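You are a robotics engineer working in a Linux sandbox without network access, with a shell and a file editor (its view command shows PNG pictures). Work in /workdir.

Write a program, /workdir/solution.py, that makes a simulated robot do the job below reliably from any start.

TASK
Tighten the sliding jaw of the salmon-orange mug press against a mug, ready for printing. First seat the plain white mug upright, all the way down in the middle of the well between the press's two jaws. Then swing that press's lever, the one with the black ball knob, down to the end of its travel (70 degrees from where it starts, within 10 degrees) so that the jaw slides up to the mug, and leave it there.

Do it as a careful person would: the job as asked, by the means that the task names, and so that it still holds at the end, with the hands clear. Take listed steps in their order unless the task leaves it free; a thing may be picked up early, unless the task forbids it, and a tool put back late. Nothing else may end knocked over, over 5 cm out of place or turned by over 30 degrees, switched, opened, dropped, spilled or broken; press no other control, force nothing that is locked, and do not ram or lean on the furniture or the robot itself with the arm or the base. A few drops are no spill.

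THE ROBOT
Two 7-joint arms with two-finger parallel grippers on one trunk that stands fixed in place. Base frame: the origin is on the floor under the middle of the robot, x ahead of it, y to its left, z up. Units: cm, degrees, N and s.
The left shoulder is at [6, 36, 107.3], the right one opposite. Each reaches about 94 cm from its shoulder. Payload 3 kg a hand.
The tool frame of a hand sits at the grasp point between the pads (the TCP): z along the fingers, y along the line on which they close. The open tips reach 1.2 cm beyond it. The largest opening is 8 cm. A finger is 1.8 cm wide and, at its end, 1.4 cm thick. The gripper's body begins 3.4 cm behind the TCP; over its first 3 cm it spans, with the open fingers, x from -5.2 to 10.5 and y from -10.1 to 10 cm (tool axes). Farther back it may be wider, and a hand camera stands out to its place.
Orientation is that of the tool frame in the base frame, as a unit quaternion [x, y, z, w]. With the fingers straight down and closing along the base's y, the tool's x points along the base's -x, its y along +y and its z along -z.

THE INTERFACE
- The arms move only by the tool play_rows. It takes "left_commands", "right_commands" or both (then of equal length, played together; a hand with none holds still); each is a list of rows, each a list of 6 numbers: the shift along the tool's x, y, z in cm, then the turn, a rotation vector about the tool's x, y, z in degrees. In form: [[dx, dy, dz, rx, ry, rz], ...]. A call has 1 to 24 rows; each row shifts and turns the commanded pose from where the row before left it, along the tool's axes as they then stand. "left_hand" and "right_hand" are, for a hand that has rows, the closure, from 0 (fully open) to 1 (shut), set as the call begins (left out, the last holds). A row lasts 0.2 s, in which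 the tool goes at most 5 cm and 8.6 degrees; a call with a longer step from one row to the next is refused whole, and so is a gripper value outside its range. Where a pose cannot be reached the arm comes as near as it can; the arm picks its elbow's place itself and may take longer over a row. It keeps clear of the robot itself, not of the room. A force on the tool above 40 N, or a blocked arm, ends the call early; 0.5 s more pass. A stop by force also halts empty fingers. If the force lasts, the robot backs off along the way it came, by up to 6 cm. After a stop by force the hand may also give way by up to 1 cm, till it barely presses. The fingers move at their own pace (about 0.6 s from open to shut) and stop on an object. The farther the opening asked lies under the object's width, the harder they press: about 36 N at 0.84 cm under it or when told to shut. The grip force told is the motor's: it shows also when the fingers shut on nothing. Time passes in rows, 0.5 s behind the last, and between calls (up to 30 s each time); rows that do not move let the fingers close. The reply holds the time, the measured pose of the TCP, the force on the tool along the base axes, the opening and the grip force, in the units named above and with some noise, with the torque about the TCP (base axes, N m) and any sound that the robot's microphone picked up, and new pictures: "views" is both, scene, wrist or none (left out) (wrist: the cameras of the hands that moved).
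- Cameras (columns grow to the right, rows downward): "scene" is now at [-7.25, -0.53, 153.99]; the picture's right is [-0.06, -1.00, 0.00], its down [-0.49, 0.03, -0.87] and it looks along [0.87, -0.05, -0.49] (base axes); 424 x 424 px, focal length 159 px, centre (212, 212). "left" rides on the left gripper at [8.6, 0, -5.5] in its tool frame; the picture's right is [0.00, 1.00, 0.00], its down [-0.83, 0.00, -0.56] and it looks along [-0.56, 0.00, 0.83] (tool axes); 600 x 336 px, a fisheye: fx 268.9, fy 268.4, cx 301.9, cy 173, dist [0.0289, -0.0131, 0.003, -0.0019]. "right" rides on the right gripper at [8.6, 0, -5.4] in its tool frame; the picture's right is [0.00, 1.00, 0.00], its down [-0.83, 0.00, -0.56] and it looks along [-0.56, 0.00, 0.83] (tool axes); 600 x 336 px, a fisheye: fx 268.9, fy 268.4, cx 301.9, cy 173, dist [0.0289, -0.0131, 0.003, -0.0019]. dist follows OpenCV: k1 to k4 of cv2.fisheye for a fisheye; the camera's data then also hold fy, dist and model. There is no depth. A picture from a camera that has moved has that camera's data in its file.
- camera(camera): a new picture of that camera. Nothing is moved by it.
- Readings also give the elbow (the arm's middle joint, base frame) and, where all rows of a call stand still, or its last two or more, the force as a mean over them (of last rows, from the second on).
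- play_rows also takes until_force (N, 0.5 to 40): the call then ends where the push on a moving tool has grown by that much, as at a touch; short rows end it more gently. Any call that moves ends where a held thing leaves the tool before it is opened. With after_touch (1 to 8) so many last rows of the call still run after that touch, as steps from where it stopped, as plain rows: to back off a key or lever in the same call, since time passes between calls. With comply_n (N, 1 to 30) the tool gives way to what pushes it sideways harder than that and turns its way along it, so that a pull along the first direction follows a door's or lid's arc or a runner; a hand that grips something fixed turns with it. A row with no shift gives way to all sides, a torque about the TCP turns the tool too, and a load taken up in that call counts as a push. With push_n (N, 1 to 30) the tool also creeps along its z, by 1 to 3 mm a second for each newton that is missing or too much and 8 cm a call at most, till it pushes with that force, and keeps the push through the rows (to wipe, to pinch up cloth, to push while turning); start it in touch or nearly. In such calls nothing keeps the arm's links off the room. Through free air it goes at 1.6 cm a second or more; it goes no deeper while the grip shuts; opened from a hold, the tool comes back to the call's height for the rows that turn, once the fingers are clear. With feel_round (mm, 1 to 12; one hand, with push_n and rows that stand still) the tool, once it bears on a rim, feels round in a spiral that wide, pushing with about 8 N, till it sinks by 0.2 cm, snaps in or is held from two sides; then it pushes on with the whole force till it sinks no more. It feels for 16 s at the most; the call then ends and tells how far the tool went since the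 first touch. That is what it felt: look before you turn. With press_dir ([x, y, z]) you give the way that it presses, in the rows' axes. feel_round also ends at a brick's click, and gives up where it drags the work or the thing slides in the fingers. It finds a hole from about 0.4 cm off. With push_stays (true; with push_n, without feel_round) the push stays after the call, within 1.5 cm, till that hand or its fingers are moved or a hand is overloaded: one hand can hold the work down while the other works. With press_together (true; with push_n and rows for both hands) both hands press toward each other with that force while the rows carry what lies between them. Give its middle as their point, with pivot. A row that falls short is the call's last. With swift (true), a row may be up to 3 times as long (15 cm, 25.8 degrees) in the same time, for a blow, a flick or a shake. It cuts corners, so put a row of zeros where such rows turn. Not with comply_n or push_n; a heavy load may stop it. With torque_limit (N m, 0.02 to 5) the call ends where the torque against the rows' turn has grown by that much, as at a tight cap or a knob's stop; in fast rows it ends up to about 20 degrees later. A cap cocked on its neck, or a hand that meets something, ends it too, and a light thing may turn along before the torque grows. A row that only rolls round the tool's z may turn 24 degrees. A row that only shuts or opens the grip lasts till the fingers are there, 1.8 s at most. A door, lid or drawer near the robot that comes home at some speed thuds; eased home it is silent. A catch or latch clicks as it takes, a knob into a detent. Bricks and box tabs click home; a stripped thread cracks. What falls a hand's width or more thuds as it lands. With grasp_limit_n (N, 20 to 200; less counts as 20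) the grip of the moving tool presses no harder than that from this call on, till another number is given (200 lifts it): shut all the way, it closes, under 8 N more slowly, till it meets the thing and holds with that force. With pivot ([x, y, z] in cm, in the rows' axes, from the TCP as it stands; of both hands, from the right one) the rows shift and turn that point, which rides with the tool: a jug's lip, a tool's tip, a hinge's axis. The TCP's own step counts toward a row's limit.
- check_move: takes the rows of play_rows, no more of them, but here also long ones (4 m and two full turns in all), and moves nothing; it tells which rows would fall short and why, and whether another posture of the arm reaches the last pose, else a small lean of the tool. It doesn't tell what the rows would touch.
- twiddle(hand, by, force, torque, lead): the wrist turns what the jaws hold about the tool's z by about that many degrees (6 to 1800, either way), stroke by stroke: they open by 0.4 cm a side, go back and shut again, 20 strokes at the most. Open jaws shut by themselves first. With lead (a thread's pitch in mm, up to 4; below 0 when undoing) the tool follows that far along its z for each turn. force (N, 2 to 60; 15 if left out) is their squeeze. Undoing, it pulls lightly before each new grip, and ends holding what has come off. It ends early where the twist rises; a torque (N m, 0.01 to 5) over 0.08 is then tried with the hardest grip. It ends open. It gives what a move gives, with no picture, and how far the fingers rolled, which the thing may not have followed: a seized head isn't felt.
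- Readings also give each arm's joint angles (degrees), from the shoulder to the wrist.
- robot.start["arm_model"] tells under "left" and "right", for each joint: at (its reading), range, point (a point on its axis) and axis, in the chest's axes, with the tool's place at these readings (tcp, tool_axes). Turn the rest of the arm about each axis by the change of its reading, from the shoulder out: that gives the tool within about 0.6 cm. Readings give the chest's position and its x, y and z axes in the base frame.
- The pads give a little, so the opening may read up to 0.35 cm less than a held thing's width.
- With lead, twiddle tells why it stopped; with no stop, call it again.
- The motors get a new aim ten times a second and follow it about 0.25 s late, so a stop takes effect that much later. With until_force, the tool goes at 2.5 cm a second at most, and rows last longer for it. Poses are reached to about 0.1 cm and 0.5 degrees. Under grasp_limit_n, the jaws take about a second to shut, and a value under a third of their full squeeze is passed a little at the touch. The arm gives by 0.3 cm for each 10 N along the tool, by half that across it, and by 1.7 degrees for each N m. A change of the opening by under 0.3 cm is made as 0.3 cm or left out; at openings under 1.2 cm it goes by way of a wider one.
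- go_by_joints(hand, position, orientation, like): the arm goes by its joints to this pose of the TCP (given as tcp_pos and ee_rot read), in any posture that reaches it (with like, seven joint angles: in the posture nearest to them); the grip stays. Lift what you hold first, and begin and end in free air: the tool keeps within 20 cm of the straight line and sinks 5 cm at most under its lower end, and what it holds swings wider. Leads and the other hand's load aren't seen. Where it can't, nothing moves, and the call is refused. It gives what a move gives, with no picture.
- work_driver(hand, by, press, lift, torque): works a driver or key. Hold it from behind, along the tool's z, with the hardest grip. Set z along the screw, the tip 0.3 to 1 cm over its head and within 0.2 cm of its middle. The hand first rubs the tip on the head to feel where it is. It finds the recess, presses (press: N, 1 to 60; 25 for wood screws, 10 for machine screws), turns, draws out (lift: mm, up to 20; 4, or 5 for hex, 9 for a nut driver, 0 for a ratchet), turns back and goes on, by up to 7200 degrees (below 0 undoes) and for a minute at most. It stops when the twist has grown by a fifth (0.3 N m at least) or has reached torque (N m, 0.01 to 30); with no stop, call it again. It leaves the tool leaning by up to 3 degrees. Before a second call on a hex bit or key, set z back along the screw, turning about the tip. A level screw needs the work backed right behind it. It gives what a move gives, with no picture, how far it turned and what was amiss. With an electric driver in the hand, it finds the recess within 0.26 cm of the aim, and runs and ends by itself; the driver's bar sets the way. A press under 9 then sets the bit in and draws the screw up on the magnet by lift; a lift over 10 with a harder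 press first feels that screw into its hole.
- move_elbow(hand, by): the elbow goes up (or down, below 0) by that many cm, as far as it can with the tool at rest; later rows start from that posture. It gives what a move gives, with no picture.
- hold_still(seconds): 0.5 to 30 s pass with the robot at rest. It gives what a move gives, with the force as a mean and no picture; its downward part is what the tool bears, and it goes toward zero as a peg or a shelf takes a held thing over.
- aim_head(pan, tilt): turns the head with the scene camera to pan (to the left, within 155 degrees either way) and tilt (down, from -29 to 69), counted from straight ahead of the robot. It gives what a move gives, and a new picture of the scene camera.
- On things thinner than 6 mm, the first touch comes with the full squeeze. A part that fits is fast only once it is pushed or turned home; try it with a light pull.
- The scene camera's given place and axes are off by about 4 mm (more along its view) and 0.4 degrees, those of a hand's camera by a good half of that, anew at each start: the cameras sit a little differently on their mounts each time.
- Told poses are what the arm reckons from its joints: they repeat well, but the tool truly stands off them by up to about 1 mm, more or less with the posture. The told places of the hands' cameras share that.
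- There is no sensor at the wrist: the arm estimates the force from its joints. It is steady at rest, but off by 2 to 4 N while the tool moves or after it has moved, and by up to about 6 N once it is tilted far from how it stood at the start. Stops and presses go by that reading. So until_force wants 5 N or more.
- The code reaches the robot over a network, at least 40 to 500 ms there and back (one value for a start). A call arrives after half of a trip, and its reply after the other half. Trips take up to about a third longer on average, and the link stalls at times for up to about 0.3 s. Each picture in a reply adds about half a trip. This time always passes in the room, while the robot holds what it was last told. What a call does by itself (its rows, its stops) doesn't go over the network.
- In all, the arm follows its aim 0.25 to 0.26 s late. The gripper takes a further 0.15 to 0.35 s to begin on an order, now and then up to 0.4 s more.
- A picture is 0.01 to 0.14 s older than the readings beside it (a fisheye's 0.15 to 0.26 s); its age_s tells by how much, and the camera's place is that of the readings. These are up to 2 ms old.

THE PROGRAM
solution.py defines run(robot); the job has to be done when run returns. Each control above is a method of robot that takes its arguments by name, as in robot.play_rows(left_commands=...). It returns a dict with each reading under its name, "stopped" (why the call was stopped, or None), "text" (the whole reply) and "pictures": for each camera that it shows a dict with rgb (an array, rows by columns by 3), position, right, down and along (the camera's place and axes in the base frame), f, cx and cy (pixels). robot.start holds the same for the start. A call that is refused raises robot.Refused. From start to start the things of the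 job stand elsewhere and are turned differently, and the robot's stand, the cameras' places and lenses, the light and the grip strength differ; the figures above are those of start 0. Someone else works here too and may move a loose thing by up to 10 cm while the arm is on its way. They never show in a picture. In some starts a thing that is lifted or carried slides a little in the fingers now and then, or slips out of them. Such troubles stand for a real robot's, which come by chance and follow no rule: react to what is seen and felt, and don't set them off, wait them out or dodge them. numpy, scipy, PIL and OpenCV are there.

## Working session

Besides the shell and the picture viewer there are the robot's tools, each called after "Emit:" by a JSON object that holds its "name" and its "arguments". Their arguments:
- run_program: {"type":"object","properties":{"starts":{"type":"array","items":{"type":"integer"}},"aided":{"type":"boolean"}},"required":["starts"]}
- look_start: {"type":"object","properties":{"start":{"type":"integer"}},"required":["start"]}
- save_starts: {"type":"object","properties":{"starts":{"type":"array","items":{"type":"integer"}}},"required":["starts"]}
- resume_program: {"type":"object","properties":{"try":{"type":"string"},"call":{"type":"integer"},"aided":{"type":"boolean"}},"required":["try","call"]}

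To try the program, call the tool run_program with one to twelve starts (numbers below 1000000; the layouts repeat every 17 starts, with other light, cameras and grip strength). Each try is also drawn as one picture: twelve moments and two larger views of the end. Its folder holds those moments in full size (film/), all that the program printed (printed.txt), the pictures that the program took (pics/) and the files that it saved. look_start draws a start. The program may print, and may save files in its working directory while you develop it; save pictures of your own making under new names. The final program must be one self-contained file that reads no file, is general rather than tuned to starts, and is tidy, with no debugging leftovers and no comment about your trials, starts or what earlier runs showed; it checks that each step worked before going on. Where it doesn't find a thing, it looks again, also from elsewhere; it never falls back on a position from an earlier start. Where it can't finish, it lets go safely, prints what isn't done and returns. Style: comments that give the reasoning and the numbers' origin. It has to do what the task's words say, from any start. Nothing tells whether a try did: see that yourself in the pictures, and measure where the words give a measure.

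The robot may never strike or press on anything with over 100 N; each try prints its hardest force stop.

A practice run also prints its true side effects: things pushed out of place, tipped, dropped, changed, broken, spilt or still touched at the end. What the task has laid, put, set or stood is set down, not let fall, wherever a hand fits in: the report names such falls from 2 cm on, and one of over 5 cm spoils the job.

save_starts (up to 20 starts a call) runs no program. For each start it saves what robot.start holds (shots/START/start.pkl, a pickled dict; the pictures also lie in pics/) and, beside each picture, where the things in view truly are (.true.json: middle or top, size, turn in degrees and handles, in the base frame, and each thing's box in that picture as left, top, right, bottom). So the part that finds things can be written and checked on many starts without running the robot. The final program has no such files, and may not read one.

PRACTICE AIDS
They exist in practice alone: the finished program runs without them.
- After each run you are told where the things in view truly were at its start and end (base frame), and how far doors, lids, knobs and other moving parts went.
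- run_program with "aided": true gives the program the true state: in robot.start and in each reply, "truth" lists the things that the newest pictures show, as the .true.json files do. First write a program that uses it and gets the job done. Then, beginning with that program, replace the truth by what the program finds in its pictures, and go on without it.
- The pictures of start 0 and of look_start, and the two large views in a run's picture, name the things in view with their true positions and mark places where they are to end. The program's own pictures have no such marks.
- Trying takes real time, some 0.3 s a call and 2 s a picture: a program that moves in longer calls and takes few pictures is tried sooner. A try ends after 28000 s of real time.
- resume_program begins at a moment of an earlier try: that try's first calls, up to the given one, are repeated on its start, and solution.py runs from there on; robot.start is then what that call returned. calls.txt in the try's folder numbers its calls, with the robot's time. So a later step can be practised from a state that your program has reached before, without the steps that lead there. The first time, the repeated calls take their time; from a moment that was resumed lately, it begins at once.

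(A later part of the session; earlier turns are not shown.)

View /workdir/pics/all_scene.png

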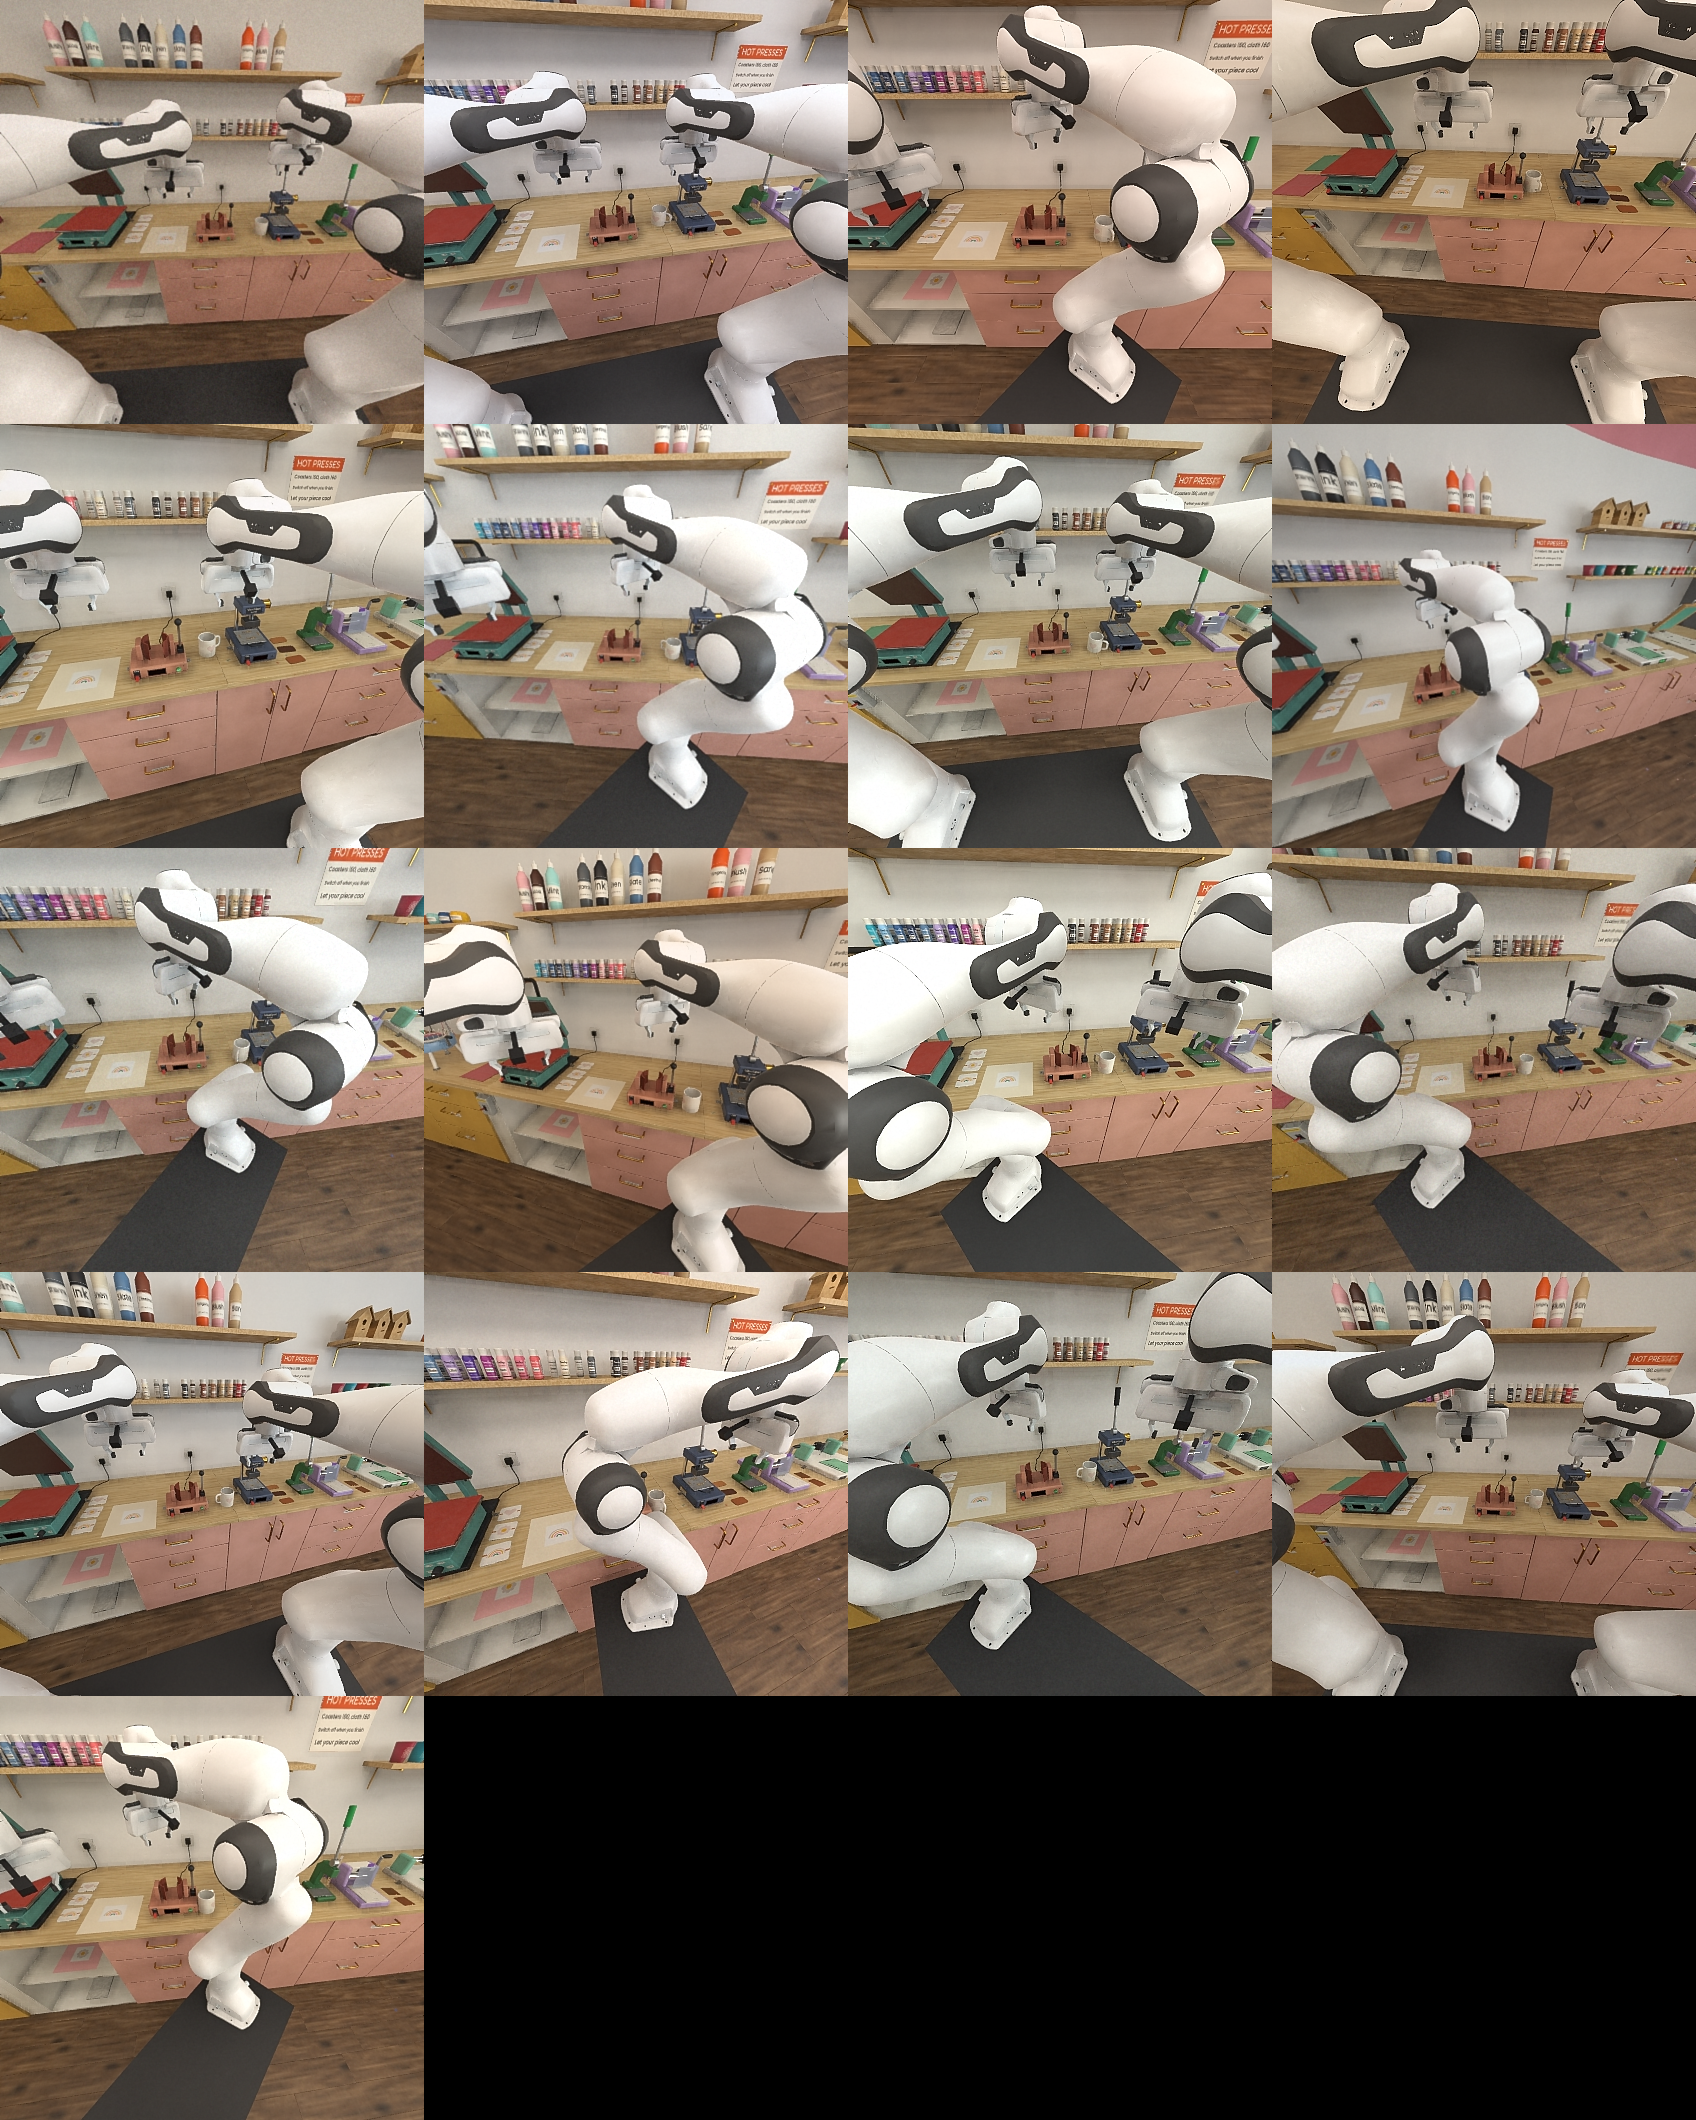

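View /workdir/pics/all_right.png

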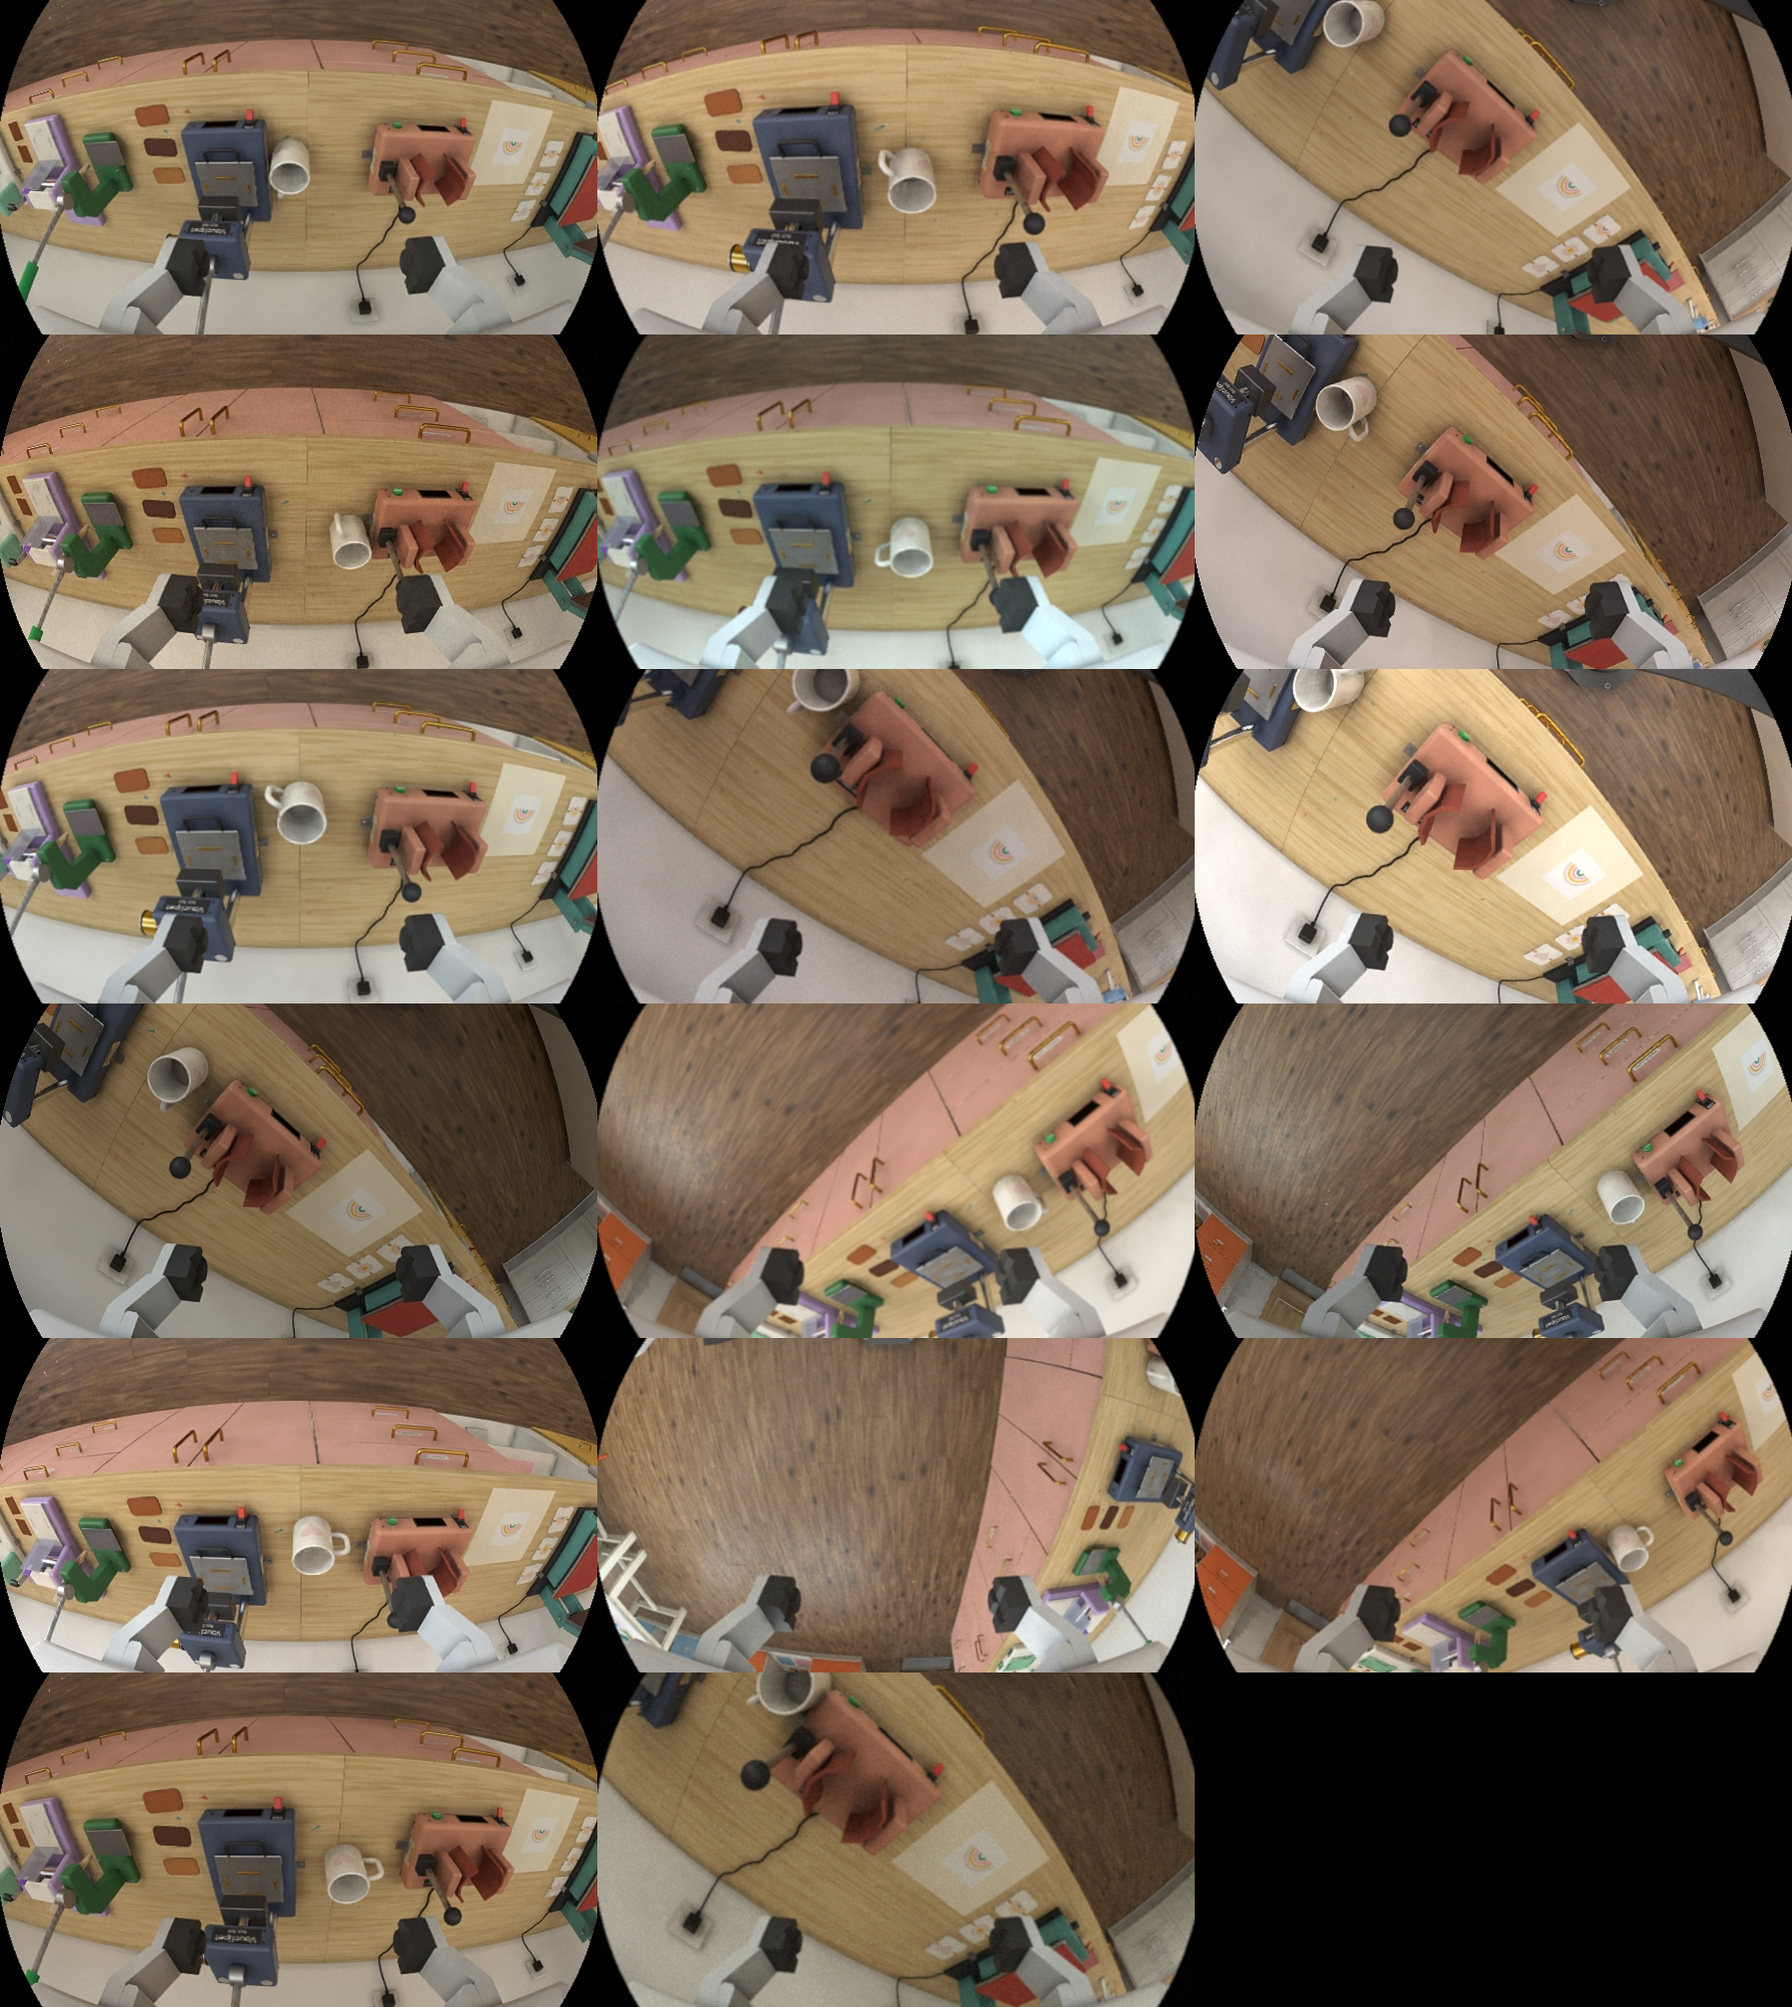

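View /workdir/pics/all_left.png

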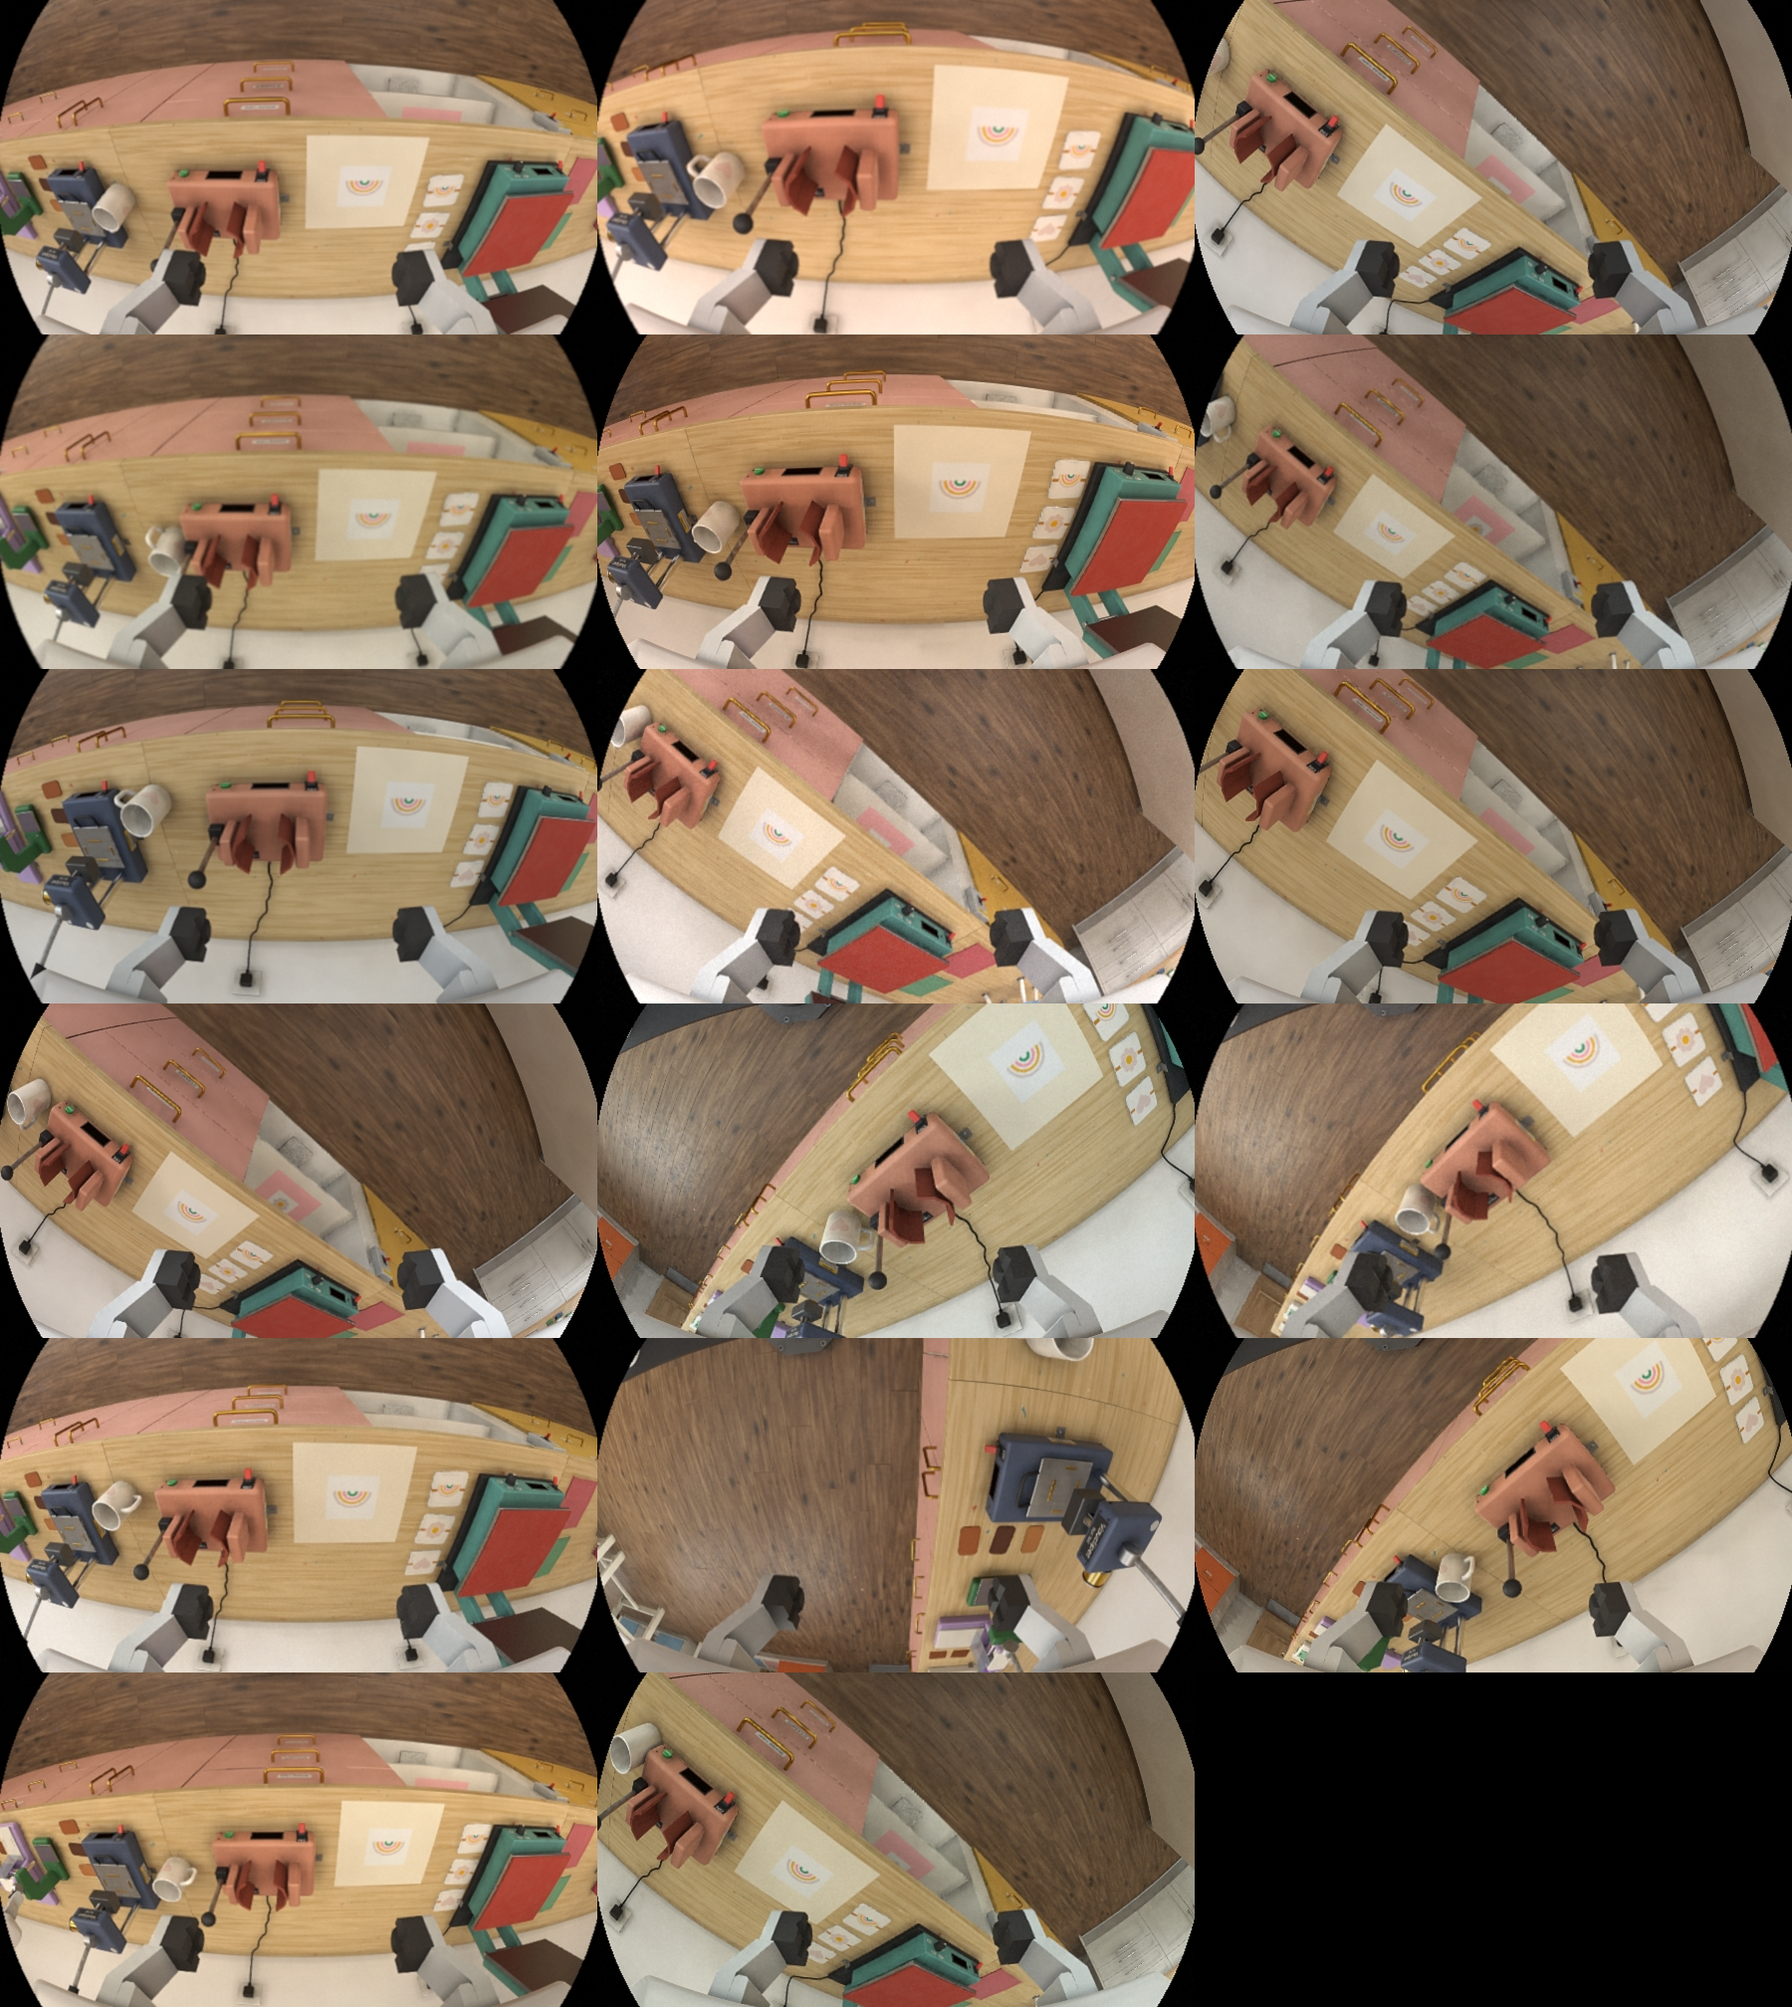

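Emit:
{"name": "look_start", "arguments": {"start": 13}}

```text
time_s: 0.0
left_tcp_pos: [32.67, 44.9, 129.81]
left_ee_rot: [0.001, 1.0, 0.0, 0.0]
left_force: [0.0, 0.0, 0.0]
left_wrist_torque: [0.0, 0.0, 0.0]
left_finger_gap: 8.0
left_grip_force: 0.0
left_joint angles: [-3.8, -46.5, -7.9, 124.9, -5.9, 101.2, -10.4]
left_elbow: [-11.29, 36.0, 135.0]
right_tcp_pos: [33.34, 4.1, 136.9]
right_ee_rot: [0.0, 1.0, -0.001, -0.001]
right_force: [0.0, 0.0, 0.0]
right_wrist_torque: [0.0, 0.0, 0.0]
right_finger_gap: 8.0
right_grip_force: 0.0
right_joint angles: [49.3, -6.1, 5.8, 80.8, 0.7, 105.3, 55.2]
right_elbow: [8.49, -31.82, 139.6]
chest position: [-0.01, -0.0, 107.29]
chest axes: [[1.0, -0.0004, 0.0], [0.0004, 1.0, 0.0], [0.0, 0.0, 1.0]]
head pan, tilt: [71.4, 35.0]
pictures: runs/002_start13/pics/000_scene.png, runs/002_start13/pics/000_right.png, runs/002_start13/pics/000_left.png
```

```bash
cd /workdir; mkdir -p dev; cat > dev/base.py <<'E'
import numpy as np, cv2, pickle
from scipy.spatial.transform import Rotation as Rot
UP=np.array([0,0,1.])
def unit(v):
    v=np.asarray(v,float); return v/np.linalg.norm(v)
def frame(z,x):
    z=unit(z); x=np.asarray(x,float); x=unit(x-z*(x@z)); return np.column_stack([x,np.cross(z,x),z])
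class Arm:
    def __init__(s,robot,side):
        s.r=robot; s.side=side; s.take(robot.start)
    def take(s,rep):
        s.last=rep
        if s.side+'_tcp_pos' in rep:
            s.p=np.array(rep[s.side+'_tcp_pos'],float); s.R=Rot.from_quat(rep[s.side+'_ee_rot']).as_matrix()
        return rep
    def rows(s,p0,R0,p1,R1,step=4.5,turn=8):
        rv=Rot.from_matrix(R0.T@R1).as_rotvec()
        n=max(1,int(np.ceil(max(np.linalg.norm(p1-p0)/step,np.degrees(np.linalg.norm(rv))/turn))))
        out=[];R=R0
        for i in range(n):
            out.append([float(v) for v in np.r_[R.T@(p1-p0)/n,np.degrees(rv)/n]])
            R=R@Rot.from_rotvec(rv/n).as_matrix()
        return out
    def go(s,p,R,step=4.5,turn=8,**k):
        rows=s.rows(s.p,s.R,np.asarray(p,float),R,step,turn)
        for i in range(0,len(rows),24):
            rep=s.take(s.r.play_rows(**{s.side+'_commands':rows[i:i+24]},**k))
            if rep['stopped']: print('STOP',rep['stopped']); break
        print('go',np.round(p,2),'->',s.p,'rot err',np.round(np.degrees(Rot.from_matrix(R.T@s.R).magnitude()),2),rep[s.side+'_joint angles'])
        return rep
E
cat dev/base.py > solution.py; cat >> solution.py <<'E'
def run(robot):
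    T={t['name']:t for t in robot.start['truth']}
    w=np.array(T['mug press well']['top']); yaw=np.radians(T['mug press well']['yaw'])
    L=np.array([np.cos(yaw),np.sin(yaw),0]); F=np.cross(L,UP)
    a=Arm(robot,'right')
    shots=[]
    def view(cam,target,xdir):
        along=unit(target-cam)
        # camera frame in tool axes
        C=frame([-0.56,0,0.83],[0,1,0])
        right=unit(np.cross(along,xdir)) 
        W=frame(along,right)
        R=W@C.T
        p=cam-R@np.array([8.6,0,-5.4])
        a.go(p,R)
        robot.hold_still(seconds=0.5)
        rep=robot.camera(camera='right')
        shots.append(rep)
        print(rep['text'])
    view(w+F*12+UP*32,w+UP*3,F)
    view(w+F*0+UP*28,w+UP*3,F)
    view(w+F*22+UP*24,w+UP*3,F)
    view(w+F*20+L*15+UP*27,w+UP*3+L*5,F)
    m=np.array(T['blank mug']['centre'])
    view(m+F*15+UP*22,m,F)
    view(m+F*4+UP*25,m,F)
    r=robot.check_move(right_commands=[[0,0,-5,0,0,0],[-60,0,0,0,0,0]])
    print(r)
    pickle.dump(shots,open('shots.pkl','wb'))
E
```

```text
(no output)
```

Emit:
{"name": "run_program", "arguments": {"starts": [16], "aided": true}}

```text
start 16: the program ran to its end; ended at 24 s after 19 calls; force stops 0; side effects: none; picture: runs/003_start16/film.png
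truly, at the start (base frame, cm): blank mug middle [35.0, -62.3, 92.7], turned -77.0 degrees; mug press well top [50.9, -52.3, 94.0], turned -135.0 degrees; mug press clamp lever middle [43.1, -60.1, 106.2], turned to 0.0 degrees (shut 0.0, open 70.0); mug press jaw middle [46.2, -57.1, 98.3], slid to 0.0 (shut -0.1, open 2.3); mug press start button middle [38.2, -52.4, 91.0], slid to -0.0 (shut 0.0, open 0.4); mug press power switch middle [49.5, -39.6, 90.5], turned to -25.0 degrees (shut -25.0, open 25.0)
truly, at the end (base frame, cm): blank mug middle [35.0, -62.3, 92.7], turned -77.0 degrees; mug press well top [50.9, -52.3, 94.0], turned -135.0 degrees; mug press clamp lever middle [43.1, -60.1, 106.2], turned to 0.0 degrees (shut 0.0, open 70.0); mug press jaw middle [46.2, -57.1, 98.3], slid to 0.0 (shut -0.1, open 2.3); mug press start button middle [38.2, -52.4, 91.0], slid to -0.0 (shut 0.0, open 0.4); foil press ram middle [21.9, -88.4, 102.9], slid to -0.0 (shut -0.1, open 5.1); foil press power switch middle [15.2, -73.2, 90.3], turned to -25.0 degrees (shut -25.0, open 25.0); foil press table middle [21.1, -87.6, 94.2], slid to 0.0 (shut 0.0, open 10.0); mug press power switch middle [49.5, -39.6, 90.5], turned to -25.0 degrees (shut -25.0, open 25.0); mug press cord middle [68.7, -78.0, 90.2]; print bench first top drawer middle [57.3, -50.3, 73.2], slid to 0.0 (shut 0.0, open 40.0)
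truly, parts that move: mug press clamp lever turns from 0 (shut) to 70 (open) degrees: 0 at the start, 0 to 0 on the way, 0 at the end; mug press jaw slides from -1 (shut) to 23 (open) mm: 0 at the start, 0 to 0 on the way, 0 at the end; mug press start button slides from 0 (shut) to 4 (open) mm: -0 at the start, -0 to -0 on the way, -0 at the end; mug press power switch turns from -25 (shut) to 25 (open) degrees: -25 at the start, -25 to -25 on the way, -25 at the end; print bench first top drawer slides from 0 (shut) to 400 (open) mm: 0 at the start, 0 to 0 on the way, 0 at the end; foil press power switch turns from -25 (shut) to 25 (open) degrees: -25 at the start, -25 to -25 on the way, -25 at the end; foil press ram slides from -1 (shut) to 51 (open) mm: -0 at the start, -0 to -0 on the way, -0 at the end; foil press lever turns from 0 (shut) to 80 (open) degrees: -0 at the start, -0 to -0 on the way, -0 at the end
34] -> [ 30.47 -57.83 109.36] rot err 0.33 [-22.5, -43.3, -16.7, 152.6, -12.1, 69.8, 14.6]
taken
go [ 36.08 -63.38 109.18] -> [ 35.99 -63.43 109.22] rot err 0.4 [-17.9, -10.6, -23.6, 123.8, -2.1, 90.6, 5.3]
taken
{'stopped': None, 'text': 'right hand would fall short: row 2 (row 2: the arm is stretched; short by 30.7 cm and 0.0 degrees; no clear posture reaches the last pose from here)', 'right hand would fall short': 'row 2 (row 2: the arm is stretched; short by 30.7 cm and 0.0 degrees; no clear posture reaches the last pose from here)', 'truth': [{'name': 'blank mug', 'centre': [35.0, -62.3, 92.7], 'size': [11.9, 8.2, 9.5], 'yaw': -77.0, 'tilt': 0, 'foot_top_z': [88.0, 97.5], 'handles': [[36.2, -67.4, 93.4]]}, {'name': 'mug press well', 'top': [50.9, -52.3, 94.0], 'size': [8.6, 8.6], 'yaw': -135.0}, {'name': 'mug press clamp lever', 'centre': [43.1, -60.1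, 106.2], 'handles': [[43.1, -60.1, 108.5]], 'moves': 'turns', 'axis': [-0.71, -0.71, 0.0], 'pivot': [43.1, -60.1, 96.5], 'now': 0.0, 'shut_open': [0.0, 70.0]}, {'name': 'mug press jaw', 'centre': [46.2, -57.1, 98.3], 'moves': 'slides', 'axis': [0.71, 0.71, 0.0], 'now': 0.0, 'shut_open': [-0.1, 2.3]}, {'name': 'mug press start button', 'centre': [38.2, -52.4, 91.0], 'handles': [[38.0, -52.1, 91.0]], 'moves': 'slides', 'axis': [0.71, -0.71, 0.0], 'now': -0.0, 'shut_open': [0.0, 0.4]}, {'name': 'foil press ram', 'centre': [21.9, -88.4, 102.9], 'moves': 'slides', 'axis': [0.0, 0.0, -1.0], 'now': -0.0, 'shut_open': [-0.1, 5.1]}, {'name': 'foil press power switch', 'centre': [15.2, -73.2, 90.3], 'handles': [[14.8, -72.7, 90.0]], 'moves': 'turns', 'axis': [0.71, 0.71, 0.0], 'pivot': [16.0, -74.0, 90.8], 'now': -25.0, 'shut_open': [-25.0, 25.0]}, {'name': 'foil press table', 'centre': [21.1, -87.6, 94.2], 'handles': [[14.5, -81.0, 95.5]], 'moves': 'slides', 'axis': [-0.71, 0.71, 0.0], 'now': 0.0, 'shut_open': [0.0, 10.0]}, {'name': 'mug press power switch', 'centre': [49.5, -39.6, 90.5], 'handles': [[49.1, -39.2, 90.2]], 'moves': 'turns', 'axis': [0.71, 0.71, 0.0], 'pivot': [50.3, -40.4, 91.0], 'now': -25.0, 'shut_open': [-25.0, 25.0]}, {'name': 'mug press cord', 'centre': [68.7, -78.0, 90.2], 'corners': [[56.9, -58.3, 91.0], [75.4, -91.4, 93.1], [75.4, -91.3, 95.3], [56.9, -58.3, 91.0]], 'top_z': 101.0}, {'name': 'print bench first top drawer', 'centre': [57.3, -50.3, 73.2], 'handles': [[40.6, -33.5, 79.6]], 'moves': 'slides', 'axis': [-0.71, 0.71, 0.0], 'now': 0.0, 'shut_open': [0.0, 40.0]}], 'pictures': {}}
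```

```bash
cd /workdir; ls runs/003_start16 runs/003_start16/*/; cat runs/003_start16/printed.txt | cut -c1-200 | head -20; cat runs/003_start16/calls.txt | cut -c1-150 | head -8; python3 -c "
from PIL import Image
import glob
fs=sorted(glob.glob('runs/003_start16/pics/*right.png'))[-6:]
im=Image.new('RGB',(1800,2000))
for i,f in enumerate(fs):
    im.paste(Image.open(f).crop((120,0,480,300)).resize((800,666),Image.LANCZOS),((i%2)*800,(i//2)*666))
im.crop((0,0,1600,2000)).save('pics/v.png')
"
```

```text
runs/003_start16:
calls.txt
film
film.png
pics
printed.txt
shots.pkl
solution.py

runs/003_start16/film/:
00_0s.png
01_0s.png
02_5s.png
03_5s.png
04_11s.png
05_11s.png
06_17s.png
07_17s.png
08_23s.png
09_23s.png
10_24s.png
11_24s.png

runs/003_start16/pics/:
000_left.json
000_left.png
000_right.json
000_right.png
000_scene.json
000_scene.png
003_right.json
003_right.png
007_right.json
007_right.png
011_right.json
011_right.png
014_right.json
014_right.png
018_right.json
018_right.png
022_right.json
022_right.png
go [ 47.61 -49.01 118.99] -> [ 47.62 -49.01 119.03] rot err 0.5 [-16.5, -15.5, -2.7, 116.2, 4.2, 89.9, 25.9]
taken
go [ 53.81 -55.21 112.71] -> [ 53.9  -55.15 112.68] rot err 0.59 [-19.8, 13.9, -7.5, 90.4, 11.8, 108.1, 17.2]
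taken
go [ 42.1  -43.5  114.56] -> [ 42.08 -43.5  114.52] rot err 0.35 [-14.7, -41.3, 5.2, 148.0, -4.2, 63.0, 36.4]
taken
go [ 33.78 -53.75 116.52] -> [ 33.89 -53.67 116.55] rot err 0.48 [-15.5, -50.7, -22.0, 149.0, 4.5, 70.5, 12.9]
taken
go [ 30.49 -57.79 109.34] -> [ 30.47 -57.83 109.36] rot err 0.33 [-22.5, -43.3, -16.7, 152.6, -12.1, 69.8, 14.6]
taken
go [ 36.08 -63.38 109.18] -> [ 35.99 -63.43 109.22] rot err 0.4 [-17.9, -10.6, -23.6, 123.8, -2.1, 90.6, 5.3]
taken
{'stopped': None, 'text': 'right hand would fall short: row 2 (row 2: the arm is stretched; short by 30.7 cm and 0.0 degrees; no clear posture reaches the last pose from here)', 'right hand would fall
1 1.9 s play_rows
2 3.3 s hold_still
3 3.7 s camera
4 5.5 s play_rows
5 6.8 s hold_still
6 7.2 s camera
7 9.5 s play_rows
8 10.9 s hold_still
```

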